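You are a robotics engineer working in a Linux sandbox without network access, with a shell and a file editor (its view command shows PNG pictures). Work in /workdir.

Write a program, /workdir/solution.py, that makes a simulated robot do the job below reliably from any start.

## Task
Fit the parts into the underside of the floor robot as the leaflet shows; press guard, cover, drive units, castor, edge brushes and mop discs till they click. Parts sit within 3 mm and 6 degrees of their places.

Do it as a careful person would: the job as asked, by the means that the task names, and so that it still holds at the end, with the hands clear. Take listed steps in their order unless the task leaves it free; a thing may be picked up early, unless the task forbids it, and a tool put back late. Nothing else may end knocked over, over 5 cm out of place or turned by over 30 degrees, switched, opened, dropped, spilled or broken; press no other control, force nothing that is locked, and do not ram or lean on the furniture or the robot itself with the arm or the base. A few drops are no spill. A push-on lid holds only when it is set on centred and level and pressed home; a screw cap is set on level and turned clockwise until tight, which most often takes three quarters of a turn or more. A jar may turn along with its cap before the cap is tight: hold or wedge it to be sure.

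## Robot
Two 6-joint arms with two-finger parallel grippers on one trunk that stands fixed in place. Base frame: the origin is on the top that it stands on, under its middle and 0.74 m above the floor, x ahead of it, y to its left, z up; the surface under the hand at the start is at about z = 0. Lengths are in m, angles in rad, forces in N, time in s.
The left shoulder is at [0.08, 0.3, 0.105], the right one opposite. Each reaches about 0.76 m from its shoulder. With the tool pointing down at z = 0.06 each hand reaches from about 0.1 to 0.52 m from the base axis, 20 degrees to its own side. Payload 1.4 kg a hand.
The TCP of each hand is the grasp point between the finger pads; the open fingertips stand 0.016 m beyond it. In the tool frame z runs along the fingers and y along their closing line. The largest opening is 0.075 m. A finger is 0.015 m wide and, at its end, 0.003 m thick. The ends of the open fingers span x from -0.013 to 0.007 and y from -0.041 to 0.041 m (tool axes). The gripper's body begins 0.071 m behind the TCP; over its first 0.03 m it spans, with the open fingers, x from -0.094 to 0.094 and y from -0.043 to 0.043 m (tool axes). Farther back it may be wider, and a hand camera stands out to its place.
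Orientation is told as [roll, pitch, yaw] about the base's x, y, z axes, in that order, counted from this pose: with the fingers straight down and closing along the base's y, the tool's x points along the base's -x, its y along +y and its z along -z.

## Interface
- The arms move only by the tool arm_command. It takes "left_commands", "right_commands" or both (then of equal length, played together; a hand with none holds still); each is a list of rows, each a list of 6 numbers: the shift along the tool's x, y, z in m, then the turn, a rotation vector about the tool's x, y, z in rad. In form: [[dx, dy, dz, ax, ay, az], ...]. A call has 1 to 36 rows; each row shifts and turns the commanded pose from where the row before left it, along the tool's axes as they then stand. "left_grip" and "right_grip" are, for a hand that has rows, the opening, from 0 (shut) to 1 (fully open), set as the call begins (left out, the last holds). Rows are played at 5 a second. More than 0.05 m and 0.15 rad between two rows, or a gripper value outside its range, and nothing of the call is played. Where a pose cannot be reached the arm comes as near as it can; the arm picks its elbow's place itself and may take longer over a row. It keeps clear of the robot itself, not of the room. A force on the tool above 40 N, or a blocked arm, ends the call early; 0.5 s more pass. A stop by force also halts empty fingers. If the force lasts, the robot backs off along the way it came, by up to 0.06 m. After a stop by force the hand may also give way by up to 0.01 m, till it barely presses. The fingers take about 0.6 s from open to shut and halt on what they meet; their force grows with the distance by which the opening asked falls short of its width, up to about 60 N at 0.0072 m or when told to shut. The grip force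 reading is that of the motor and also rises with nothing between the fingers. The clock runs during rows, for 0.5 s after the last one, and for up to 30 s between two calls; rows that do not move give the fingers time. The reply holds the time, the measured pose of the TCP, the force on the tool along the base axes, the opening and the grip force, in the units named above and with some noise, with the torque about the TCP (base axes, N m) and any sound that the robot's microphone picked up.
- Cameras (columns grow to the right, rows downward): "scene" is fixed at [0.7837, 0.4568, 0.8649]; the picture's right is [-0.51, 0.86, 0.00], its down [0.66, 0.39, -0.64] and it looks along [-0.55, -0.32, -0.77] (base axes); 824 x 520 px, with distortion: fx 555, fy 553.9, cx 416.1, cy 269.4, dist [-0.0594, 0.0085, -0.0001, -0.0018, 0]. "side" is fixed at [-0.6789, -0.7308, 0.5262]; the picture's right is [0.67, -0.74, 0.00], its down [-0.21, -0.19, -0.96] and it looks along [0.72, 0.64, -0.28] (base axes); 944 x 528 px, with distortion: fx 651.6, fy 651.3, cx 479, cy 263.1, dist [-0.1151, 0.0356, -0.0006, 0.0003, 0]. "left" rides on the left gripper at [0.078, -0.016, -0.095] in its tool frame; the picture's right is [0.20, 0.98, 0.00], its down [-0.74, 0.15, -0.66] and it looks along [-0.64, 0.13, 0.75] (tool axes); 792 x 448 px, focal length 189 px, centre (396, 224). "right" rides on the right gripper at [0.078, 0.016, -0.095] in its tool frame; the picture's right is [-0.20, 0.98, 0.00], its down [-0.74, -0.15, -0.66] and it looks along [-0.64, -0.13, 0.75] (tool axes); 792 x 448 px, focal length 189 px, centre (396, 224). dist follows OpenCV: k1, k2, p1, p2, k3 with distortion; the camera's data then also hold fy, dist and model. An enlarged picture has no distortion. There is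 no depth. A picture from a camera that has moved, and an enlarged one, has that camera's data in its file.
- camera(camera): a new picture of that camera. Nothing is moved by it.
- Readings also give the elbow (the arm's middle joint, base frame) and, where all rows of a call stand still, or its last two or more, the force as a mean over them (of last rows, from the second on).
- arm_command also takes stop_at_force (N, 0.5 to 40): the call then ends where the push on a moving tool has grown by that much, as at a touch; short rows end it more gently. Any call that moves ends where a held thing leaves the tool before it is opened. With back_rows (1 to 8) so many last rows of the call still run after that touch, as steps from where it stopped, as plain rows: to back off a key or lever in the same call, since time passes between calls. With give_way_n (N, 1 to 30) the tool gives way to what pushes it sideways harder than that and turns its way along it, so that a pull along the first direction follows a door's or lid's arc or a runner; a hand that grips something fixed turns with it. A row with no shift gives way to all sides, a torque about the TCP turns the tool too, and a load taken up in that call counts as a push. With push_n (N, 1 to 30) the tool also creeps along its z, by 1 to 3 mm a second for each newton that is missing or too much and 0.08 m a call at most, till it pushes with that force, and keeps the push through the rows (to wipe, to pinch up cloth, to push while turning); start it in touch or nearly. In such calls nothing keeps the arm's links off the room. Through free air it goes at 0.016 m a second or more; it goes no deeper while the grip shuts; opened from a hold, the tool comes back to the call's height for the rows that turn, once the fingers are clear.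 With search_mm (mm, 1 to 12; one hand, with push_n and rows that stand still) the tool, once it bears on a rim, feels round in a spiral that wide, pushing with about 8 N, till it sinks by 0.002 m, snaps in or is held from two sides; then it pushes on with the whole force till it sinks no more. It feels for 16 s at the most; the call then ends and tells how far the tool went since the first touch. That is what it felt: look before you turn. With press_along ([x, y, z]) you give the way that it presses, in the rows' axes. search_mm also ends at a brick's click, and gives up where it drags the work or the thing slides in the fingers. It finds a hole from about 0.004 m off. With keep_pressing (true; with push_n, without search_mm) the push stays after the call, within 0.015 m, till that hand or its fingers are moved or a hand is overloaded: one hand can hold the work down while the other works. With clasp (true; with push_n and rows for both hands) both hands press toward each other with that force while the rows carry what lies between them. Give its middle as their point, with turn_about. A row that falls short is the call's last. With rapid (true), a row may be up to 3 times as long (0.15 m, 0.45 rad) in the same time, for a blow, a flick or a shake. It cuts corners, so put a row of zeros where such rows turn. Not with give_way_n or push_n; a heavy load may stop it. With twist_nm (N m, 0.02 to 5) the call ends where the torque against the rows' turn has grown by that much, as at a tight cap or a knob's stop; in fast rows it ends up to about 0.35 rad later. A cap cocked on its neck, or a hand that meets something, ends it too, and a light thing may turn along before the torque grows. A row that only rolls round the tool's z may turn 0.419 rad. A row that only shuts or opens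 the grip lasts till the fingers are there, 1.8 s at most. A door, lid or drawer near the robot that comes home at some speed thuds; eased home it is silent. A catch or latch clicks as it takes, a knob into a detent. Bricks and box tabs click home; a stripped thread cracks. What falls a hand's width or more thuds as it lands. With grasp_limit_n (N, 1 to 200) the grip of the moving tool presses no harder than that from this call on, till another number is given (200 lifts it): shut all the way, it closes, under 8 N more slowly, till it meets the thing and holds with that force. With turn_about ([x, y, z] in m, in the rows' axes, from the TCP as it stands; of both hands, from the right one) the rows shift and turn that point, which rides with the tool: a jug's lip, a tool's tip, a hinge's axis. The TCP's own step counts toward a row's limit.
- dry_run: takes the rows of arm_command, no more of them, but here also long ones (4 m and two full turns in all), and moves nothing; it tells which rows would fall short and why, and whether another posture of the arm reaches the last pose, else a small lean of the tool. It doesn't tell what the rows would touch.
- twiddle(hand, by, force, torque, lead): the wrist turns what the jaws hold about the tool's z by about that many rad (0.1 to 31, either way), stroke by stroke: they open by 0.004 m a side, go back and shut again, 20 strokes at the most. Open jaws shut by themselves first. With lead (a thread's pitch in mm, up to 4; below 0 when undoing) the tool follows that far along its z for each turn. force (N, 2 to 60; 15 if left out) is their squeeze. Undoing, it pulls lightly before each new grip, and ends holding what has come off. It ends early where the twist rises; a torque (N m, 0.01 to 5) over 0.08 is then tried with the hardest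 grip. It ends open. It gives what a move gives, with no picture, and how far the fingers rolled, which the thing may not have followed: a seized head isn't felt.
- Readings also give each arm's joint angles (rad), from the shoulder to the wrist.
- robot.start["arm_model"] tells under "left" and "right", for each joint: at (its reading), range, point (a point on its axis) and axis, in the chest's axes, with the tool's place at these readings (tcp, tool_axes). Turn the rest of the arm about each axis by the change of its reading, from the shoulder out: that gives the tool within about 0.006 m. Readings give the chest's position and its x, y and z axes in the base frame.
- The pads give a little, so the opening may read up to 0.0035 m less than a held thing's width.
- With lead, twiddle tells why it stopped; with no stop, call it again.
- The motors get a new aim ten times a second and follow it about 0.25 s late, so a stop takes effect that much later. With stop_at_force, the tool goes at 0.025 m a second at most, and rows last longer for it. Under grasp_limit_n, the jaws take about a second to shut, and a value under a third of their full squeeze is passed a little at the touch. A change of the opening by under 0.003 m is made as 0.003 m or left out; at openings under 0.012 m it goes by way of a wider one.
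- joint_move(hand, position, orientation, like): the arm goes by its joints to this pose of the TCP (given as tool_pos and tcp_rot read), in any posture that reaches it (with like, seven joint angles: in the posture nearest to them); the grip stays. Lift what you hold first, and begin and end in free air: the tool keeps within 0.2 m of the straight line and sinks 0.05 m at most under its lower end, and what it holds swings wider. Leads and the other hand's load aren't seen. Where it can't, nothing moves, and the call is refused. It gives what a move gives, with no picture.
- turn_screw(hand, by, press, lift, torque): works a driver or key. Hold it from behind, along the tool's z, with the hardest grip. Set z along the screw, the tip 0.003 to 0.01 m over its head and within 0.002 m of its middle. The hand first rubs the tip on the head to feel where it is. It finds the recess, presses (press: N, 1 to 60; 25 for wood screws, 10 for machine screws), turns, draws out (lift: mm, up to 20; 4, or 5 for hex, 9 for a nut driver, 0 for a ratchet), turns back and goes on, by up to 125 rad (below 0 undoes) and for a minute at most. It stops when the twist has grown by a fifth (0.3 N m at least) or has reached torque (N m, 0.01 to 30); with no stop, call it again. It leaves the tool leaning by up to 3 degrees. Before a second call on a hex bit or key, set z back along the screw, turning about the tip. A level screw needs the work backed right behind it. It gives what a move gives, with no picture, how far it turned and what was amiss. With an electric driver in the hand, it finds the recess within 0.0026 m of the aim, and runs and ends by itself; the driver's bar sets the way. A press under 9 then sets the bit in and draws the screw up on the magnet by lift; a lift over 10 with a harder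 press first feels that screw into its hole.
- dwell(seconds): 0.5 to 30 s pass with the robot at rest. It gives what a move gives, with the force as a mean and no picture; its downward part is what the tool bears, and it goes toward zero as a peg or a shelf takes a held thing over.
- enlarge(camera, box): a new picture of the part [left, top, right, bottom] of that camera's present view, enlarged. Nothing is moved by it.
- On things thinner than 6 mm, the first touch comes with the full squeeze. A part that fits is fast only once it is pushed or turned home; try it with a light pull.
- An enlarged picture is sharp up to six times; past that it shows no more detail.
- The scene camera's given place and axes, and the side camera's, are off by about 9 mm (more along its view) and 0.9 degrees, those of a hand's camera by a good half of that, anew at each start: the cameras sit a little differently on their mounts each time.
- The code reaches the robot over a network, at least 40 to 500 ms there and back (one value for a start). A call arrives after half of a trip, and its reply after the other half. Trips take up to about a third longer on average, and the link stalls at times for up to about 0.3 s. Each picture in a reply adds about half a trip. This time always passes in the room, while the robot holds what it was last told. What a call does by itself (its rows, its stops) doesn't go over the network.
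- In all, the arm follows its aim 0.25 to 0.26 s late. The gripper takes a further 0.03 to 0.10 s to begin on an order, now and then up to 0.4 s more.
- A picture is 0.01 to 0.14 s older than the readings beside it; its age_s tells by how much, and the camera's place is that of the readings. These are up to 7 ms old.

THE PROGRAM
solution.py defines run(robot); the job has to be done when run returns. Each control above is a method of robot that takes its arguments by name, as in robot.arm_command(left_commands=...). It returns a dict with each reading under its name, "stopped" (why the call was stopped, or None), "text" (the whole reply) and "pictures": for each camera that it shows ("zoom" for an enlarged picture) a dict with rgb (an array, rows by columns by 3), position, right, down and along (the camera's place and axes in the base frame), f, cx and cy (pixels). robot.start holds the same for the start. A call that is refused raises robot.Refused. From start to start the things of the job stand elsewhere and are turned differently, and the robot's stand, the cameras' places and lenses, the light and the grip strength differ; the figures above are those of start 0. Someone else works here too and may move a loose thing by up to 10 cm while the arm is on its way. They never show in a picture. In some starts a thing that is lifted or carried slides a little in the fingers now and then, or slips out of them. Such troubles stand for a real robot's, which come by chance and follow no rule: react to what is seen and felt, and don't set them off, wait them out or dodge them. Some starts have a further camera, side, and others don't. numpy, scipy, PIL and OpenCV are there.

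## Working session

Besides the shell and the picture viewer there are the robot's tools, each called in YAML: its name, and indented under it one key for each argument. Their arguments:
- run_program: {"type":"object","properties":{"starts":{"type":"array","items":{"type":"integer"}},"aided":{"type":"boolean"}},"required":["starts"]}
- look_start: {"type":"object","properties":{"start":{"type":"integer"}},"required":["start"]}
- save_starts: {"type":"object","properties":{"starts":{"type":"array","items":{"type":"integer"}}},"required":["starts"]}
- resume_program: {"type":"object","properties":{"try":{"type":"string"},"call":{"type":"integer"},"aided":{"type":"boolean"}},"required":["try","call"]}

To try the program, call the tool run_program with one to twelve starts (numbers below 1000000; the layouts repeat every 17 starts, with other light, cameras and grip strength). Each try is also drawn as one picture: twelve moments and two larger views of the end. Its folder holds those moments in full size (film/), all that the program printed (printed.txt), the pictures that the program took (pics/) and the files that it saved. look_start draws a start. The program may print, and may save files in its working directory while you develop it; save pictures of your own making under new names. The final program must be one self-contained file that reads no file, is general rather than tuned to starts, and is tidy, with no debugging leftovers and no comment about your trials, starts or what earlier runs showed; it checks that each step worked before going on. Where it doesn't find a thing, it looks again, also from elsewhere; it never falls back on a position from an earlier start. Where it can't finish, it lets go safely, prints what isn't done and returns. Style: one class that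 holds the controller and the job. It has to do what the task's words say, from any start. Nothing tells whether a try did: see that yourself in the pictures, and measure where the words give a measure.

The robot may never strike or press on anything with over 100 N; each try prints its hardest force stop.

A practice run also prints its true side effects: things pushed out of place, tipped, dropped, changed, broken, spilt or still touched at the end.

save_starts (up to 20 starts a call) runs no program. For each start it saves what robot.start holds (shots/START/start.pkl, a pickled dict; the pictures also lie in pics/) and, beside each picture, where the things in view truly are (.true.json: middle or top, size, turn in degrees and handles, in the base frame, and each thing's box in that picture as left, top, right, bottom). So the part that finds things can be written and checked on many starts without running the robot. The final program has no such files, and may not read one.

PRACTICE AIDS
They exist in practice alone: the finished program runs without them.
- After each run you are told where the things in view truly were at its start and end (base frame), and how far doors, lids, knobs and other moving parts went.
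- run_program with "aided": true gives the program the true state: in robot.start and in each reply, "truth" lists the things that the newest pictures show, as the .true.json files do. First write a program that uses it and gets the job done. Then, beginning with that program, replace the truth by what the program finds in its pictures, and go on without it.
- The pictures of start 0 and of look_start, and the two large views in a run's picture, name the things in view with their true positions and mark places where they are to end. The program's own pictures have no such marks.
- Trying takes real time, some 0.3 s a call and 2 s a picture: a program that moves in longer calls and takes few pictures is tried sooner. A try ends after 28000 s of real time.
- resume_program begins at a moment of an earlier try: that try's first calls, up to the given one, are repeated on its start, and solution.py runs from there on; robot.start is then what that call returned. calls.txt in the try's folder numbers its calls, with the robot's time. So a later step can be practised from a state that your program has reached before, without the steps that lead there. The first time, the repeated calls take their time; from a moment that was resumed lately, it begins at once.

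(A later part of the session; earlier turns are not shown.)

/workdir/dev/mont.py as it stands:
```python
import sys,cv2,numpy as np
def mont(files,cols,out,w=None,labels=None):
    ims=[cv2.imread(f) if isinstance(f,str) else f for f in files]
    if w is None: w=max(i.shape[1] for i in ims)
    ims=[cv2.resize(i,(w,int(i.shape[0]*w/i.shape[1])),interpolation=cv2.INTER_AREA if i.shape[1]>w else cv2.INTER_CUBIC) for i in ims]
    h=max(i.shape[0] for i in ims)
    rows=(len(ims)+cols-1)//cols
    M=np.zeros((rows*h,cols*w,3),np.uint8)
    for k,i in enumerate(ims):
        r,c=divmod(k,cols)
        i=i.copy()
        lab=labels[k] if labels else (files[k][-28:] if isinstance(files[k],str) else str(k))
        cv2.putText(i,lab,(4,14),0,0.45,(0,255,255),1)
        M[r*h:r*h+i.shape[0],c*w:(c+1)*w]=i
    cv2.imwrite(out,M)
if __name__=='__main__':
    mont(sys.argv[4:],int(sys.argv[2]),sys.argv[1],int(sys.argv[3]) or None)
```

```bash
cd /workdir; sed -n '/^>> 343/,/^385 /p' runs/039_start280/log.txt | cut -c1-170; ls runs/039_start280 | grep -E "^v03[4-9]|^v0[45]" | tr '\n' ' '
```

```text
>> 343 battery cover left grip [ -3.   0.   1.   0. -20.   0.] cost 0.0 total 3.9 from [157. 133.   5.] tilt 16 to [240.  80.  12.] tilt 0
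344 arm_command right_commands=31 z 267.5 F [0.6, -0.4, 1.1] op 0.0454 0.0  
345 joint_move hand=left z 264.8 F [-1.1, -0.4, -0.6] op 0.0571 0.0  
346 arm_command left_commands=36 z 74.8 F [0.8, -0.6, 0.0] op 0.0571 0.0  
347 arm_command left_commands=5 z 69.7 F [0.0, -1.7, 0.3] op 0.0571 0.1  
348 arm_command left_commands=4 left_grip=0.72 z 69.6 F [0.8, -0.9, 0.6] op 0.0542 0.1  
349 enlarge camera=left box=[280  82 552 235]  
    part q 0.75 c 0.76 e 0.86 s 0.73 n 107 [-7.  -2.3  4.  -3.6 -2.1 -1. ] [0.22, 0.64, 0.65]
350 arm_command left_commands=6 z 50.5 F [1.7, 0.0, 1.0] op 0.0542 0.1  
351 arm_command left_commands=3 z 50.4 F [0.8, -1.1, -0.5] op 0.0542 0.0  
352 enlarge camera=left box=[291 105 534 243]  
    part q 0.56 c 0.47 e 0.82 s 0.66 n 107 [-0.  -0.5 -0.5  0.1  0.4 -0.2] [0.46, 0.46]
353 enlarge camera=left box=[259  81 573 258]  
    part q 0.57 c 0.45 e 0.84 s 0.67 n 107 [ 1.2  1.1 -1.8  1.3 -0.6  0.1] [0.47, 0.48]
354 enlarge camera=left box=[267  86 561 252]  
    part q 0.59 c 0.49 e 0.85 s 0.69 n 107 [ 0.1 -0.5 -0.3 -0.1  0.3  0. ] [0.5, 0.5]
355 arm_command left_commands=6 z 28.4 F [-0.2, 0.6, 1.2] op 0.0542 0.4  
356 arm_command left_commands=4 grasp_limit_n=45.0 left_grip=0.0 z 30.0 F [-1.5, -0.5, 5.0] op 0.011 40.8  
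>> 356 TROUBLE the battery cover is not held as it should be
checkpoint c356 356
357 arm_command left_commands=4 left_grip=0.0 z 30.0 F [-0.7, -1.1, 3.8] op 0.011 40.5  
358 arm_command left_commands=7 z 60.8 F [0.2, 1.4, -1.4] op 0.011 40.5  
359 arm_command left_commands=3 z 54.0 F [-0.2, 0.7, 0.4] op 0.011 40.3  
360 enlarge camera=left box=[278 106 558 264]  
    part q 0.04 c 0.09 e 0.12 s 0.04 n 84 [-0.7 -0.2  3.1 -0.2 -0.1 -0.2] [0.0, 0.0]
361 enlarge camera=left box=[236  70 603 278]  
    part q 0.10 c 0.10 e 0.32 s 0.15 n 122 [ -8.3  -4.4  13.   23.  -22.3   2.8] [0.0, 0.03]
362 arm_command left_commands=6 z 29.3 F [0.3, 1.8, 4.5] op 0.011 40.3  
363 arm_command left_commands=3 z 30.6 F [0.2, -0.5, 0.0] op 0.011 40.7  
364 arm_command left_commands=5 z 29.2 F [-2.2, 3.3, 9.6] op 0.011 40.4  
>> 364 set down at 1.1
365 arm_command left_commands=3 z 29.5 F [-0.3, 0.1, 1.4] op 0.011 40.6  
366 arm_command left_commands=4 left_grip=0.267 z 29.5 F [0.1, -1.5, 0.1] op 0.02 0.0  
367 arm_command left_commands=10 z 76.2 F [1.1, 1.1, -0.6] op 0.02 0.0  
368 arm_command left_commands=36 z 261.8 F [-0.2, -1.1, -1.5] op 0.02 0.0  
369 arm_command left_commands=5 z 265.8 F [-0.5, -0.5, -1.6] op 0.02 0.0  
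370 joint_move hand=right z 266.0 F [-0.3, 1.3, -1.7] op 0.0454 0.0  
371 arm_command right_commands=25 z 191.0 F [-1.5, -2.0, -2.6] op 0.0454 0.1  
372 arm_command right_commands=4 right_grip=1.0 z 191.0 F [-1.0, -0.9, -1.4] op 0.0751 0.0  
373 enlarge camera=right box=[124   0 550 241]  
374 enlarge camera=right box=[131   0 548 236]  
    deck q 0.69 c 0.62 e 0.88 s 0.84 n 400 [-0.2  1.7  0.2  0.2  0.5  0.4]
checkpoint c374 374
375 arm_command right_commands=25 z 267.1 F [1.1, -0.5, 1.6] op 0.0751 0.1  
376 joint_move hand=left z 267.4 F [0.6, -0.2, 0.1] op 0.02 0.0  
377 arm_command left_commands=20 z 158.2 F [-0.3, -0.1, 0.4] op 0.02 0.1  
378 arm_command left_commands=4 left_grip=1.0 z 158.5 F [0.5, 0.5, 0.3] op 0.0751 0.0  
379 enlarge camera=left box=[248   0 792 308]  
380 arm_command left_commands=11 z 167.4 F [1.0, 0.4, 1.1] op 0.0751 0.1  
381 enlarge camera=left box=[207   3 733 300]  
>> 381 patch 0 [0.15 0.13 0.  ] 2 [('battery c', 0.37)]
382 arm_command left_commands=31 z 123.5 F [0.5, 1.8, -0.4] op 0.0751 0.0  
383 enlarge camera=left box=[296   8 665 217]  
    confirm q 0.44 c 0.58 e 0.58 s 0.48 n 84 [-8.4  1.6  2.  -1.1 -2.3 -0.8]
384 arm_command left_commands=36 z 242.2 F [0.5, 0.4, 0.8] op 0.0751 0.1  
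385 arm_command left_commands=1 z 242.3 F [1.2, -0.7, -0.1] op 0.0751 0.1  
>> 3433 patch 34 [ 0.53 -0.5   0.  ] 2 []
3434 arm_command right_commands=34 z 155.1 F [0.7, -0.4, 1.2] op 0.0751 0.0  stops so far: 1
3435 enlarge camera=right box=[  0   0 430 243]  
3436 arm_command right_commands=21 z 184.2 F [-1.8, 0.3, -1.6] op 0.0751 0.0  stops so far: 1
3437 enlarge camera=right box=[324   0 792 265]  
>> 3437 patch 35 [ 0.09 -0.49  0.  ] 2 []
3438 arm_command right_commands=21 z 136.4 F [0.4, 1.9, 1.1] op 0.0751 0.0  stops so far: 1
3439 arm_command right_commands=6 z 120.8 F [1.8, 1.6, 0.5] op 0.0751 0.1  stops so far: 1
3440 enlarge camera=right box=[ 14   0 470 258]  
3441 arm_command right_commands=27 z 246.9 F [-1.3, 0.8, -1.0] op 0.0751 0.1  stops so far: 1
3442 arm_command right_commands=16 z 180.8 F [0.2, -0.5, 1.1] op 0.0751 0.1  stops so far: 1
3443 enlarge camera=right box=[365  74 763 299]  
>> 3443 patch 36 [-0.13 -0.24  0.  ] 2 []
3444 arm_command right_commands=25 z 265.5 F [-1.2, 0.0, -0.6] op 0.0751 0.1  stops so far: 1
3445 joint_move hand=left z 270.3 F [0.4, 0.4, 1.8] op 0.0751 0.1  stops so far: 1
3446 arm_command left_commands=23 z 231.4 F [1.4, -1.0, 1.1] op 0.0751 0.0  stops so far: 1
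3447 enlarge camera=left box=[371  63 675 235]  
3448 arm_command left_commands=36 z 202.6 F [-1.2, 2.0, -0.5] op 0.0751 0.0  stops so far: 1
3449 arm_command left_commands=9 z 191.2 F [-1.4, 1.3, -0.3] op 0.0751 0.1  stops so far: 1
3450 enlarge camera=left box=[173 115 587 349]  
>> 3450 patch 37 [0.33 0.23 0.  ] 2 []
3451 arm_command left_commands=36 z 242.6 F [0.2, -0.8, -1.0] op 0.0751 0.0  stops so far: 1
3452 arm_command left_commands=13 z 265.8 F [-0.3, -1.3, -0.6] op 0.0751 0.0  stops so far: 1
3453 joint_move hand=right z 268.9 F [0.0, 0.2, 1.2] op 0.0751 0.1  stops so far: 1
3454 arm_command right_commands=24 z 187.5 F [0.3, 0.4, 1.7] op 0.0751 0.0  stops so far: 1
3455 enlarge camera=right box=[127   0 562 246]  
3456 arm_command right_commands=5 z 236.9 F [0.7, 2.3, -1.7] op 0.0751 0.0  stops so far: 1
3457 arm_command right_commands=36 z 158.1 F [-2.7, 0.8, -0.5] op 0.0751 0.0  stops so far: 1
3458 enlarge camera=right box=[198   0 706 287]  
>> 3458 patch 38 [ 0.3  -0.73  0.  ] 2 []
3459 arm_command right_commands=36 z 178.2 F [1.4, 2.5, 1.4] op 0.0751 0.0  stops so far: 1
3460 arm_command right_commands=8 z 188.7 F [1.3, 1.5, 0.2] op 0.0751 0.0  stops so far: 1
3461 arm_command right_commands=3 z 162.2 F [0.5, 1.0, 0.5] op 0.0751 0.1  stops so far: 1
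3462 enlarge camera=right box=[331 187 792 448]  
3463 arm_command right_commands=10 z 221.7 F [-0.7, 0.6, 0.6] op 0.0751 0.1  stops so far: 1
3464 arm_command right_commands=9 z 194.5 F [1.2, 0.1, 0.7] op 0.0751 0.1  stops so far: 1
3465 enlarge camera=right box=[281   0 558 157]  
>> 3465 patch 39 [-0.12 -0.    0.  ] 2 []
3466 arm_command right_commands=36 z 231.0 F [-1.4, 0.6, -1.4] op 0.0751 0.0  stops so far: 1
3467 arm_command right_commands=36 z 141.6 F [0.5, -0.3, 0.3] op 0.0751 0.0  stops so far: 1
3468 enlarge camera=right box=[  0  18 420 255]  
3469 arm_command right_commands=8 z 211.7 F [0.1, 2.9, -1.0] op 0.0751 0.1  stops so far: 1
3470 enlarge camera=right box=[  0   6 419 242]  
>> 3470 patch 40 [-0.13 -0.48  0.  ] 2 []
3471 arm_command right_commands=35 z 268.0 F [0.3, -0.2, 1.2] op 0.0751 0.1  stops so far: 1
3472 joint_move hand=left z 271.5 F [0.4, 0.7, 0.5] op 0.0751 0.1  stops so far: 1
3473 arm_command left_commands=19 z 236.2 F [-4.8, -0.6, -2.2] op 0.0751 0.1  stops so far: 1
3474 enlarge camera=left box=[266  11 785 304]  
3475 arm_command left_commands=34 z 282.8 F [1.5, 0.0, 1.3] op 0.0751 0.0  stops so far: 1
3476 enlarge camera=left box=[192   0 513 181]  
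>> 3476 patch 41 [0.55 0.22 0.  ] 2 []
3477 arm_command left_commands=29 z 187.9 F [1.0, -0.6, 0.5] op 0.0751 0.0  stops so far: 1
3478 enlarge camera=left box=[162   0 792 357]  
3479 arm_command left_commands=5 z 242.7 F [-0.2, 0.2, -1.2] op 0.0751 0.0  stops so far: 1
3480 arm_command left_commands=19 z 186.1 F [-2.3, 0.5, -1.6] op 0.0751 0.1  stops so far: 1
3481 enlarge camera=left box=[423  71 792 280]  
>> 3481 patch 42 [0.11 0.23 0.  ] 2 [('battery c', 0.36)]
3482 arm_command left_commands=20 z 196.4 F [-0.6, -0.2, 1.1] op 0.0751 0.2  stops so far: 1
3483 enlarge camera=left box=[475 139 792 318]  
    confirm q 0.41 c 0.61 e 0.52 s 0.44 n 119 [-0.6 -1.2  1.   0.9 -4.9 -0.7]
3484 arm_command left_commands=21 z 136.9 F [1.5, -2.0, -1.5] op 0.0751 0.1  stops so far: 1
3485 enlarge camera=left box=[406   0 792 219]  
    confirm q 0.42 c 0.60 e 0.54 s 0.45 n 138 [-3.8  6.1 -2.1  2.1 -3.3  0.1]
3486 arm_command left_commands=19 z 263.9 F [0.3, 0.8, -1.0] op 0.0751 0.0  stops so far: 1
3487 joint_move hand=right z 266.2 F [-0.2, 0.3, -1.3] op 0.0751 0.1  stops so far: 1
3488 arm_command right_commands=16 z 171.3 F [-3.6, 2.6, -2.7] op 0.0751 0.2  stops so far: 1
3489 enlarge camera=right box=[229   0 576 196]  
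3490 joint_move hand=right z 171.2 F [2.3, -2.4, 0.6] op 0.0751 0.0  stops so far: 1
3491 arm_command right_commands=30 z 133.9 F [2.6, -2.3, 0.5] op 0.0751 0.1  stops so far: 1
3492 enlarge camera=right box=[115   0 638 296]  
>> 3492 patch 43 [ 0.52 -0.74  0.  ] 2 []
3493 arm_command right_commands=4 z 154.1 F [-0.6, 0.4, -1.7] op 0.0751 0.1  stops so far: 1
3494 arm_command right_commands=34 z 221.4 F [0.6, 2.9, -0.4] op 0.0751 0.0  stops so far: 1
3495 enlarge camera=right box=[337   0 792 257]  
3496 arm_command right_commands=16 z 137.5 F [0.3, -2.5, 1.0] op 0.0751 0.1  stops so far: 1
3497 enlarge camera=right box=[  2   0 565 318]  
>> 3497 patch 44 [ 0.08 -0.73  0.  ] 2 []
3498 arm_command right_commands=12 z 266.8 F [-0.5, -0.4, -2.3] op 0.0751 0.0  stops so far: 1
3499 joint_move hand=left z 267.4 F [-0.3, 0.8, 0.4] op 0.0751 0.1  stops so far: 1
3500 arm_command left_commands=33 z 280.3 F [0.8, 0.0, 1.2] op 0.0751 0.2  stops so far: 1
3501 enlarge camera=left box=[346  82 792 334]  
3502 arm_command left_commands=11 z 153.1 F [-0.1, 1.1, 0.3] op 0.0751 0.0  stops so far: 1
3503 enlarge camera=left box=[140   0 792 369]  
>> 3503 patch 45 [-0.11  0.24  0.  ] 2 []
3504 arm_command left_commands=27 z 266.5 F [-0.3, 0.1, -2.8] op 0.0751 0.1  stops so far: 1
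3505 joint_move hand=right z 269.0 F [0.7, 0.1, 0.6] op 0.0751 0.2  stops so far: 1
3506 arm_command right_commands=14 z 283.8 F [-0.3, 2.0, -1.8] op 0.0751 0.1  stops so far: 1
3507 enlarge camera=right box=[287   0 616 186]  
3508 arm_command right_commands=20 z 124.2 F [0.0, -2.5, 1.1] op 0.0751 0.2  stops so far: 1
3509 enlarge camera=right box=[  6   0 624 350]  
>> 3509 patch 46 [-0.14 -0.72  0.  ] 2 []
3510 arm_command right_commands=27 z 266.9 F [-0.1, -0.9, -1.4] op 0.0751 0.1  stops so far: 1
3511 joint_move hand=left z 268.1 F [0.5, -0.8, -0.4] op 0.0751 0.2  stops so far: 1
3512 arm_command left_commands=19 z 252.3 F [1.0, 1.4, 2.6] op 0.0751 0.0  stops so far: 1
3513 enlarge camera=left box=[128  11 463 201]  
3514 arm_command left_commands=10 z 157.0 F [0.9, 1.8, 1.3] op 0.0751 0.1  stops so far: 1
3515 enlarge camera=left box=[  0   0 550 311]  
>> 3515 patch 47 [0.33 0.47 0.  ] 2 []
3516 arm_command left_commands=21 z 176.0 F [-2.9, 2.8, -2.1] op 0.0751 0.1  stops so far: 1
3517 enlarge camera=left box=[382 100 610 229]  
3518 arm_command left_commands=36 z 185.5 F [1.4, 0.9, 1.3] op 0.0751 0.1  stops so far: 1
3519 arm_command left_commands=1 z 185.8 F [1.7, 1.5, 0.7] op 0.0751 0.0  stops so far: 1
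3520 enlarge camera=left box=[  0   0 482 273]  
>> 3520 patch 48 [0.55 0.46 0.  ] 2 []
3521 arm_command left_commands=36 z 187.5 F [0.1, -1.1, -2.4] op 0.0751 0.1  stops so far: 1
3522 arm_command left_commands=15 z 210.5 F [0.1, -0.4, -2.1] op 0.0751 0.1  stops so far: 1
3523 enlarge camera=left box=[342   0 792 255]  
3524 arm_command left_commands=9 z 200.4 F [-0.1, 0.4, 0.5] op 0.0751 0.1  stops so far: 1
3525 enlarge camera=left box=[326   0 792 264]  
>> 3525 patch 49 [0.11 0.47 0.  ] 2 [('battery c', 0.42)]
3526 arm_command left_commands=23 z 206.3 F [1.1, -0.5, -1.6] op 0.0751 0.0  stops so far: 1
3527 enlarge camera=left box=[ 64   0 355 164]  
    confirm q 0.22 c 0.62 e 0.28 s 0.16 n 138 [ 40.9 -20.9   2.6   3.2  -3.6 -84.9]
3528 arm_command left_commands=31 z 133.2 F [-1.7, 0.5, -1.2] op 0.0751 0.1  stops so far: 1
3529 enlarge camera=left box=[ 53 130 319 280]  
    confirm q 0.40 c 0.57 e 0.52 s 0.46 n 119 [-0.2  2.6 -0.7  0.9  0.4 -2.8]
3530 arm_command left_commands=36 z 188.4 F [-0.8, -1.6, -1.7] op 0.0751 0.2  stops so far: 1
3531 arm_command left_commands=22 z 264.1 F [0.0, -2.5, -2.8] op 0.0751 0.0  stops so far: 1
3532 enlarge camera=left box=[473 175 792 356]  
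3533 arm_command left_commands=36 z 126.9 F [0.8, 1.0, 1.4] op 0.0751 0.1  stops so far: 1
3534 arm_command left_commands=10 z 108.7 F [0.0, 0.5, 1.2] op 0.0751 0.1  stops so far: 1
3535 enlarge camera=left box=[ 39   0 619 328]  
>> 3535 patch 50 [-0.11  0.48  0.  ] 2 []
3536 arm_command left_commands=24 z 266.6 F [-0.2, 0.7, -1.1] op 0.0751 0.1  stops so far: 1
3537 joint_move hand=right z 272.7 F [0.7, 0.3, 1.2] op 0.0751 0.1  stops so far: 1
3538 arm_command right_commands=17 z 198.6 F [0.6, 0.4, 1.2] op 0.0751 0.1  stops so far: 1
3539 enlarge camera=right box=[  0   0 540 305]  
3540 arm_command right_commands=33 z 204.0 F [0.6, 0.9, -1.5] op 0.0751 0.0  stops so far: 1
3541 enlarge camera=right box=[388  34 792 262]  
>> 3541 patch 0 [ 0.32 -0.24  0.  ] 2 [('battery c', 0.38)]
3542 arm_command right_commands=18 z 163.6 F [-1.4, -0.4, -1.2] op 0.0751 0.0  stops so far: 1
3543 enlarge camera=right box=[237  55 450 176]  
    confirm q 0.36 c 0.36 e 0.59 s 0.43 n 56 [ 0.1 -3.5 -7.  -1.8 -3.3 -0.2]
3544 arm_command right_commands=36 z 172.7 F [-2.1, -2.5, -1.9] op 0.0751 0.1  stops so far: 1
3545 enlarge camera=right box=[ 16 212 265 353]  
    confirm q 0.30 c 0.73 e 0.35 s 0.29 n 90 [ 14.8 -47.5  -0.5   1.9  16.8  -4.9]
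3546 arm_command right_commands=7 z 237.8 F [1.7, 1.9, 2.1] op 0.0751 0.1  stops so far: 1
3547 arm_command right_commands=26 z 192.1 F [2.1, -2.7, -0.2] op 0.0751 0.0  stops so far: 1
3548 enlarge camera=right box=[ 35  60 453 296]  
3549 arm_command right_commands=36 z 130.6 F [-2.4, -0.3, -1.4] op 0.0751 0.0  stops so far: 1
3550 arm_command right_commands=34 z 235.0 F [0.2, 0.3, 0.2] op 0.0751 0.0  stops so far: 1
3551 enlarge camera=right box=[317 120 688 330]  
>> 3551 patch 1 [ 0.32 -0.24  0.  ] 2 []
3552 arm_command right_commands=36 z 129.8 F [1.6, 1.1, 0.5] op 0.0751 0.1  stops so far: 1
3553 arm_command right_commands=34 z 166.3 F [0.2, -1.1, 0.6] op 0.0751 0.1  stops so far: 1
3554 enlarge camera=right box=[160   0 749 333]  
3555 arm_command right_commands=36 z 191.7 F [1.1, -1.3, 1.7] op 0.0751 0.1  stops so far: 1
3556 arm_command right_commands=20 z 242.6 F [-0.2, 0.1, 1.4] op 0.0751 0.2  stops so far: 1
3557 enlarge camera=right box=[238  70 619 285]  
>> 3557 patch 2 [ 0.31 -0.25  0.  ] 2 [('battery c', 0.35)]
3558 arm_command right_commands=26 z 129.8 F [-2.1, 0.3, -0.8] op 0.0751 0.0  stops so far: 1
3559 enlarge camera=right box=[257  41 590 229]  
    confirm q 0.32 c 0.60 e 0.41 s 0.36 n 107 [  2.1  52.3   7.4  -1.7 -18.   -0.5]
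< truncated lines 210-393 >
...44 n 119 [-0.1 -0.  -0.5 -0.  -0.1  0.1] [0.32, 0.31]
3706 enlarge camera=right box=[222  89 524 260]  
    part q 0.49 c 0.66 e 0.61 s 0.44 n 119 [ 0.1  0.1  0.1  0.  -0.1  0.1] [0.3, 0.3]
3707 enlarge camera=right box=[230  94 517 257]  
    part q 0.51 c 0.67 e 0.63 s 0.45 n 119 [ 0.2 -0.1  0.4 -0.5 -0.1  0.3] [0.32, 0.32]
3708 arm_command right_commands=8 z 70.6 F [-0.2, -0.8, -0.9] op 0.0634 0.0  right hand out of reach, approached as far as the arm can: row 1 (row 1: the arm would meet t
3709 arm_command right_commands=3 z 70.6 F [-0.3, -0.8, -0.3] op 0.0634 0.1  right hand out of reach, approached as far as the arm can: row 1 (row 1: the arm would meet t
3710 arm_command right_commands=3 z 70.6 F [0.7, -1.6, 0.3] op 0.0634 0.0  right hand out of reach, approached as far as the arm can: row 1 (row 1: the arm would meet the
3711 arm_command right_commands=3 z 70.6 F [-0.5, -1.0, -0.7] op 0.0634 0.0  right hand out of reach, approached as far as the arm can: row 1 (row 1: the arm would meet t
3712 arm_command right_commands=3 z 70.6 F [-0.5, -0.5, -0.9] op 0.0634 0.0  right hand out of reach, approached as far as the arm can: row 1 (row 1: the arm would meet t
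3713 arm_command right_commands=3 z 70.6 F [0.2, 0.3, 0.8] op 0.0634 0.1  right hand out of reach, approached as far as the arm can: row 1 (row 1: the arm would meet the 
3714 enlarge camera=right box=[253 110 496 247]  
    part q 0.49 c 0.66 e 0.61 s 0.42 n 119 [ 0.1  0.2  0.5  0.1 -0.1  0. ] [0.3, 0.3]
3715 enlarge camera=right box=[222  90 524 260]  
    part q 0.48 c 0.64 e 0.60 s 0.46 n 119 [ 0.1  0.1  0.4 -0.1 -0.1  0.1] [0.29, 0.29]
3716 enlarge camera=right box=[230  95 517 257]  
    part q 0.45 c 0.64 e 0.57 s 0.47 n 119 [-0.3 -0.  -0.6 -0.3 -0.2  0.1] [0.26, 0.26]
3717 arm_command right_commands=10 z 70.6 F [-0.6, -1.4, 0.2] op 0.0634 0.0  right hand out of reach, approached as far as the arm can: row 1 (row 1: the arm would meet t
3718 arm_command right_commands=3 z 70.6 F [0.6, 0.2, -0.2] op 0.0634 0.0  right hand out of reach, approached as far as the arm can: row 1 (row 1: the arm would meet the
3719 arm_command right_commands=7 z 93.9 F [0.0, -0.6, -1.1] op 0.0634 0.0  stops so far: 1
>> 3719 TROUBLE the fingers do not get around the battery cover
checkpoint c3719 3719
3720 joint_move hand=right z 93.8 F [0.9, 0.0, -0.4] op 0.0634 0.1  stops so far: 1
3721 arm_command right_commands=8 z 110.1 F [-0.7, 0.0, -2.0] op 0.0634 0.0  stops so far: 1
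3722 arm_command right_commands=21 z 168.6 F [0.1, -1.5, 1.4] op 0.0634 0.1  stops so far: 1
3723 arm_command right_commands=4 right_grip=1.0 z 168.6 F [1.1, -0.9, 0.7] op 0.0751 0.0  stops so far: 1
3724 enlarge camera=right box=[ 67  25 568 308]  
3725 enlarge camera=right box=[ 96  39 547 294]  
    deck q 0.68 c 0.58 e 0.90 s 0.85 n 400 [ 0.2  0.5  0.  -0.2 -0.4  0.3]
>> 3725 battery cover right grip [-29.   3.  -1. -44.  17. 144.] cost 33.8 total 109.3 from [  29. -358.   10.] tilt 2 to [240.  40.  12.] tilt 0
3726 arm_command right_commands=18 z 127.8 F [1.4, 1.1, -0.8] op 0.0751 0.0  stops so far: 1
3727 arm_command right_commands=10 z 74.7 F [1.3, -0.5, 3.0] op 0.0749 0.1  right hand out of reach, approached as far as the arm can: row 8 (row 8: the arm would meet th
3728 arm_command right_commands=4 right_grip=0.922 z 74.2 F [1.5, 0.0, 1.1] op 0.0689 0.0  stops so far: 1
3729 enlarge camera=right box=[228 101 507 259]  
    part q 0.45 c 0.63 e 0.56 s 0.46 n 84 [-4.   0.6 -2.8  1.1 -0.3 -0.7] [0.09, 0.25, 0.25]
3730 enlarge camera=right box=[138  44 588 299]  
    part q 0.47 c 0.68 e 0.58 s 0.50 n 84 [-3.7  0.6 -1.3  0.2 -0.2 -0.5] [0.27, 0.27, 0.27]
3731 enlarge camera=right box=[162  60 566 288]  
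    part q 0.49 c 0.64 e 0.61 s 0.51 n 84 [-2.2  1.   6.1 -0.4  1.9 -0.5] [0.28, 0.29, 0.3]
3732 arm_command right_commands=7 z 74.1 F [0.8, -1.7, 0.5] op 0.0689 0.1  right hand out of reach, approached as far as the arm can: row 1 (row 1: the arm would meet the
3733 arm_command right_commands=3 z 74.1 F [0.6, -0.2, 0.6] op 0.0689 0.1  right hand out of reach, approached as far as the arm can: row 1 (row 1: the arm would meet the
3734 arm_command right_commands=3 z 74.1 F [0.7, -0.7, 0.2] op 0.0689 0.0  right hand out of reach, approached as far as the arm can: row 1 (row 1: the arm would meet the
3735 arm_command right_commands=3 z 74.0 F [-0.1, -0.1, 1.2] op 0.0689 0.0  right hand out of reach, approached as far as the arm can: row 1 (row 1: the arm would meet th
3736 arm_command right_commands=3 z 74.0 F [-0.4, -0.4, -0.2] op 0.0689 0.1  right hand out of reach, approached as far as the arm can: row 1 (row 1: the arm would meet t
3737 arm_command right_commands=3 z 74.0 F [-0.1, 0.3, 1.2] op 0.0689 0.0  right hand out of reach, approached as far as the arm can: row 1 (row 1: the arm would meet the
3738 enlarge camera=right box=[243 114 487 252]  
    part q 0.45 c 0.62 e 0.56 s 0.46 n 84 [ 0.1  0.3  0.4  0.3 -0.  -0.1] [0.25, 0.25]
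3739 enlarge camera=right box=[211  94 516 267]  
    part q 0.44 c 0.63 e 0.56 s 0.45 n 84 [ 0.1  0.2  0.7  0.2 -0.  -0. ] [0.25, 0.25]
3740 enlarge camera=right box=[220 100 508 263]  
    part q 0.47 c 0.61 e 0.61 s 0.48 n 84 [ 0.3  0.2  1.5  0.8 -0.1 -0.2] [0.29, 0.29]
3741 arm_command right_commands=7 z 74.0 F [0.6, 0.0, 0.5] op 0.0689 0.2  right hand out of reach, approached as far as the arm can: row 1 (row 1: the arm would meet the 
3742 arm_command right_commands=3 z 74.0 F [0.8, 0.7, 0.4] op 0.0689 0.1  right hand out of reach, approached as far as the arm can: row 1 (row 1: the arm would meet the 
3743 arm_command right_commands=3 z 74.0 F [1.4, 0.0, 1.2] op 0.0689 0.0  right hand out of reach, approached as far as the arm can: row 1 (row 1: the arm would meet the 
3744 arm_command right_commands=3 z 74.0 F [0.8, 0.1, 0.5] op 0.0689 0.1  right hand out of reach, approached as far as the arm can: row 1 (row 1: the arm would meet the 
3745 arm_command right_commands=3 z 74.0 F [1.4, -1.1, 0.1] op 0.0689 0.2  right hand out of reach, approached as far as the arm can: row 1 (row 1: the arm would meet the
3746 arm_command right_commands=3 z 73.9 F [0.6, 0.7, 0.1] op 0.0689 0.1  right hand out of reach, approached as far as the arm can: row 1 (row 1: the arm would meet the 
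3747 enlarge camera=right box=[242 113 488 252]  
    part q 0.47 c 0.64 e 0.59 s 0.47 n 84 [-0.   0.2  0.6  0.3  0.   0. ] [0.26, 0.28]
3748 enlarge camera=right box=[210  93 517 267]  
    part q 0.44 c 0.62 e 0.56 s 0.47 n 84 [-0.1  0.1  0.2  0.1 -0.1  0.1] [0.25, 0.25]
3749 enlarge camera=right box=[218  98 510 263]  
    part q 0.44 c 0.63 e 0.56 s 0.48 n 84 [-0.4 -0.1 -1.1  0.2 -0.8  0.2] [0.25, 0.25]
3750 arm_command right_commands=7 z 73.9 F [0.4, 0.1, 0.4] op 0.0689 0.0  right hand out of reach, approached as far as the arm can: row 1 (row 1: the arm would meet the 
3751 arm_command right_commands=3 z 73.9 F [0.7, 0.1, 0.6] op 0.0689 0.1  right hand out of reach, approached as far as the arm can: row 1 (row 1: the arm would meet the 
3752 arm_command right_commands=3 z 73.9 F [0.4, -0.3, 0.8] op 0.0689 0.0  right hand out of reach, approached as far as the arm can: row 1 (row 1: the arm would meet the
3753 arm_command right_commands=3 z 73.9 F [0.3, -0.2, 0.7] op 0.0689 0.2  right hand out of reach, approached as far as the arm can: row 1 (row 1: the arm would meet the
3754 arm_command right_commands=3 z 73.9 F [0.6, -0.7, 0.4] op 0.0689 0.0  right hand out of reach, approached as far as the arm can: row 1 (row 1: the arm would meet the
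3755 arm_command right_commands=3 z 73.9 F [0.2, -0.9, 0.9] op 0.0689 0.1  right hand out of reach, approached as far as the arm can: row 1 (row 1: the arm would meet the
3756 enlarge camera=right box=[242 113 488 253]  
    part q 0.47 c 0.65 e 0.58 s 0.46 n 84 [ 0.4  0.   0.2  0.1 -0.1 -0. ] [0.27, 0.27]
3757 enlarge camera=right box=[209  93 517 268]  
    part q 0.43 c 0.64 e 0.54 s 0.47 n 84 [ 0.4  0.1  0.5  0.3 -0.  -0.2] [0.23, 0.24]
3758 enlarge camera=right box=[217  99 510 264]  
    part q 0.46 c 0.64 e 0.57 s 0.51 n 84 [ 0.8  0.2  2.4  1.1 -0.4 -0.2] [0.27, 0.26]
3759 arm_command right_commands=7 z 73.9 F [-0.4, 0.0, 0.5] op 0.0689 0.1  right hand out of reach, approached as far as the arm can: row 1 (row 1: the arm would meet the
3760 arm_command right_commands=3 z 73.9 F [0.9, 0.1, 0.9] op 0.0689 0.0  right hand out of reach, approached as far as the arm can: row 1 (row 1: the arm would meet the 
3761 arm_command right_commands=3 z 73.9 F [1.7, -0.8, 0.8] op 0.0689 0.0  right hand out of reach, approached as far as the arm can: row 1 (row 1: the arm would meet the
3762 arm_command right_commands=3 z 73.8 F [0.5, -0.5, 0.9] op 0.0689 0.0  right hand out of reach, approached as far as the arm can: row 1 (row 1: the arm would meet the
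3763 arm_command right_commands=3 z 73.8 F [-0.1, -0.7, 0.5] op 0.0689 0.0  right hand out of reach, approached as far as the arm can: row 1 (row 1: the arm would meet th
3764 arm_command right_commands=3 z 73.8 F [0.4, 0.8, 0.5] op 0.0689 0.1  right hand out of reach, approached as far as the arm can: row 1 (row 1: the arm would meet the 
3765 enlarge camera=right box=[242 113 489 253]  
    part q 0.50 c 0.63 e 0.63 s 0.47 n 84 [ 0.  -0.   0.2  0.2 -0.  -0.1] [0.31, 0.31]
3766 enlarge camera=right box=[209  93 518 268]  
    part q 0.47 c 0.64 e 0.59 s 0.51 n 84 [-0.1 -0.1 -0.3  0.1 -0.  -0.1] [0.28, 0.28]
3767 enlarge camera=right box=[218  98 511 264]  
    part q 0.48 c 0.63 e 0.60 s 0.50 n 84 [-0.2 -0.1 -0.8  1.  -0.4 -0.3] [0.29, 0.29]
3768 arm_command right_commands=9 z 73.8 F [-0.1, -0.7, 0.5] op 0.0689 0.0  right hand out of reach, approached as far as the arm can: row 1 (row 1: the arm would meet th
3769 arm_command right_commands=3 z 73.8 F [0.6, -0.6, 0.2] op 0.0689 0.1  right hand out of reach, approached as far as the arm can: row 1 (row 1: the arm would meet the
3770 arm_command right_commands=7 z 97.4 F [0.1, 0.5, -0.8] op 0.0689 0.0  stops so far: 1
>> 3770 TROUBLE the fingers do not get around the battery cover
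checkpoint c3770 3770
3771 joint_move hand=right z 97.4 F [0.0, 0.2, 0.1] op 0.0689 0.1  stops so far: 1
3772 arm_command right_commands=6 z 118.7 F [-0.8, 0.5, -0.3] op 0.0689 0.0  stops so far: 1
3773 arm_command right_commands=36 z 199.3 F [-0.7, -2.0, -1.6] op 0.0689 0.0  stops so far: 1
3774 arm_command right_commands=14 z 226.6 F [-0.1, -1.6, -0.6] op 0.0689 0.1  stops so far: 1
3775 arm_command right_commands=4 right_grip=1.0 z 226.8 F [-0.2, -1.1, -1.1] op 0.0749 0.1  stops so far: 1
3776 enlarge camera=right box=[209  13 647 261]  
3777 enlarge camera=right box=[229  33 620 254]  
    deck q 0.74 c 0.69 e 0.89 s 0.83 n 400 [0.1 0.3 0.6 0.1 0.5 0.2]
>> 3777 battery cover right grip [-29.   2.  -0. -43.   4. 148.] cost 35.5 total 114.3 from [  28. -356.   18.] tilt 1 to [240.  40.  12.] tilt 0
3778 arm_command right_commands=36 z 91.6 F [0.7, -2.3, 0.0] op 0.0749 0.0  stops so far: 1
3779 arm_command right_commands=15 z 78.6 F [-0.1, -2.2, 0.1] op 0.0749 0.1  stops so far: 1
3780 arm_command right_commands=4 right_grip=0.931 z 78.5 F [-0.3, -1.6, 0.5] op 0.0698 0.1  stops so far: 1
3781 enlarge camera=right box=[235  98 521 259]  
    part q 0.38 c 0.65 e 0.47 s 0.40 n 119 [ 3.9 -0.8 -0.8  1.1  0.1 -0.4] [0.07, 0.18, 0.18]
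3782 enlarge camera=right box=[146  37 607 298]  
    part q 0.38 c 0.64 e 0.47 s 0.47 n 119 [ 4.3 -0.7  0.2  0.6  0.3 -0.4] [0.16, 0.18, 0.18]
3783 enlarge camera=right box=[170  55 583 288]  
    part q 0.49 c 0.67 e 0.60 s 0.50 n 119 [ -0.9  -2.1 -15.9  -1.2  -1.6   0.7] [0.11, 0.28, 0.3]
checkpoint c3783 3783
>> 3783 battery cover right grip [-29.   3.  -1. -44.  17. 144.] cost 34.1 total 110.7 from [  27. -358.    0.] tilt 0 to [240.  40.  12.] tilt 0
3784 arm_command right_commands=5 z 78.4 F [0.4, -0.5, 0.0] op 0.0698 0.1  right hand out of reach, approached as far as the arm can: row 1 (row 1: the arm would meet the
3785 joint_move hand=right z 78.4 F [-0.1, -0.3, 0.0] op 0.0698 0.0  stops so far: 1
3786 arm_command right_commands=5 z 78.4 F [0.4, 0.5, 0.5] op 0.0698 0.0  right hand out of reach, approached as far as the arm can: row 1 (row 1: the arm would meet the 
3787 joint_move hand=right z 78.4 F [0.5, -0.3, -0.4] op 0.0698 0.0  stops so far: 1
3788 arm_command right_commands=5 z 78.4 F [-0.8, -1.6, 0.2] op 0.0698 0.0  right hand out of reach, approached as far as the arm can: row 1 (row 1: the arm would meet th
>> 3788 TROUBLE the right arm does not get where it should
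checkpoint c3788 3788
3789 joint_move hand=right z 78.4 F [0.8, 0.4, -0.2] op 0.0698 0.0  stops so far: 1
3790 arm_command right_commands=36 z 186.8 F [-0.5, -0.6, -1.0] op 0.0698 0.1  stops so far: 1
3791 arm_command right_commands=15 z 227.3 F [-0.4, -1.8, -1.5] op 0.0698 0.0  stops so far: 1
3792 arm_command right_commands=4 right_grip=1.0 z 228.1 F [0.9, -0.6, -0.3] op 0.0749 0.1  stops so far: 1
3793 enlarge camera=right box=[209   8 653 259]  
3794 enlarge camera=right box=[230  28 624 252]  
    deck q 0.73 c 0.68 e 0.89 s 0.83 n 400 [-0.3  0.2  0.6  0.1  0.6  0.2]
>> 3794 battery cover right grip [-29.   3.  -1. -44.  17. 144.] cost 34.1 total 112.8 from [  27. -358.    0.] tilt 0 to [240.  40.  12.] tilt 0
3795 arm_command right_commands=36 z 74.6 F [0.7, -0.5, 0.8] op 0.0749 0.0  stops so far: 1
3796 arm_command right_commands=16 z 65.4 F [1.1, 0.2, 0.6] op 0.0749 0.0  right hand out of reach, approached as far as the arm can: row 6 (row 6: the arm would meet the
3798 arm_command right_commands=7 z 65.3 F [-0.5, 0.0, 0.4] op 0.0749 0.0  right hand out of reach, approached as far as the arm can: row 1 (row 1: the arm would meet the
3800 arm_command right_commands=7 z 65.2 F [-0.8, 0.4, 1.3] op 0.0749 0.2  right hand out of reach, approached as far as the arm can: row 1 (row 1: the arm would meet the
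>> 3800 TROUBLE the right arm does not get where it should
checkpoint c3800 3800
3802 arm_command right_commands=19 z 260.8 F [-0.1, -1.0, -0.6] op 0.0749 0.1  stops so far: 1
3803 joint_move hand=left z 263.9 F [-1.1, -0.4, -1.8] op 0.0751 0.0  stops so far: 1
3804 arm_command left_commands=3 z 267.7 F [0.0, -0.2, -1.5] op 0.0751 0.0  stops so far: 1
v0342_deck.jpg v0343_part.jpg v0349_part.jpg v0352_part.jpg v0353_part.jpg v0354_part.jpg v0360_part.jpg v0361_part.jpg v0374_deck.jpg v0383_confirm.jpg v0386_confirm.jpg v0394_confirm.jpg v0397_confirm.jpg v0411_confirm.jpg v0414_confirm.jpg v0432_confirm.jpg v0434_confirm.jpg v0457_confirm.jpg v0459_confirm.jpg v0461_confirm.jpg v0471_confirm.jpg v0474_confirm.jpg v0476_confirm.jpg v0499_confirm.jpg v0502_confirm.jpg v0505_part.jpg v0506_part.jpg v0507_part.jpg v0510_part.jpg v0511_part.jpg v0512_part.jpg v0516_part.jpg v0517_part.jpg v0518_part.jpg v0528_deck.jpg v0536_confirm.jpg v0539_confirm.jpg v0547_confirm.jpg v0550_confirm.jpg v0552_confirm.jpg v0559_confirm.jpg v0565_confirm.jpg v0568_confirm.jpg v0582_confirm.jpg v0594_confirm.jpg v0598_confirm.jpg 
```

```bash
cd /workdir; r=runs/039_start280; python dev/mont.py tmp/m.jpg 2 700 $r/v0349_part.jpg $r/v0354_part.jpg $r/v0360_part.jpg $r/v0383_confirm.jpg $r/v0502_confirm.jpg $r/v0507_part.jpg
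```

```text
(no output)
```

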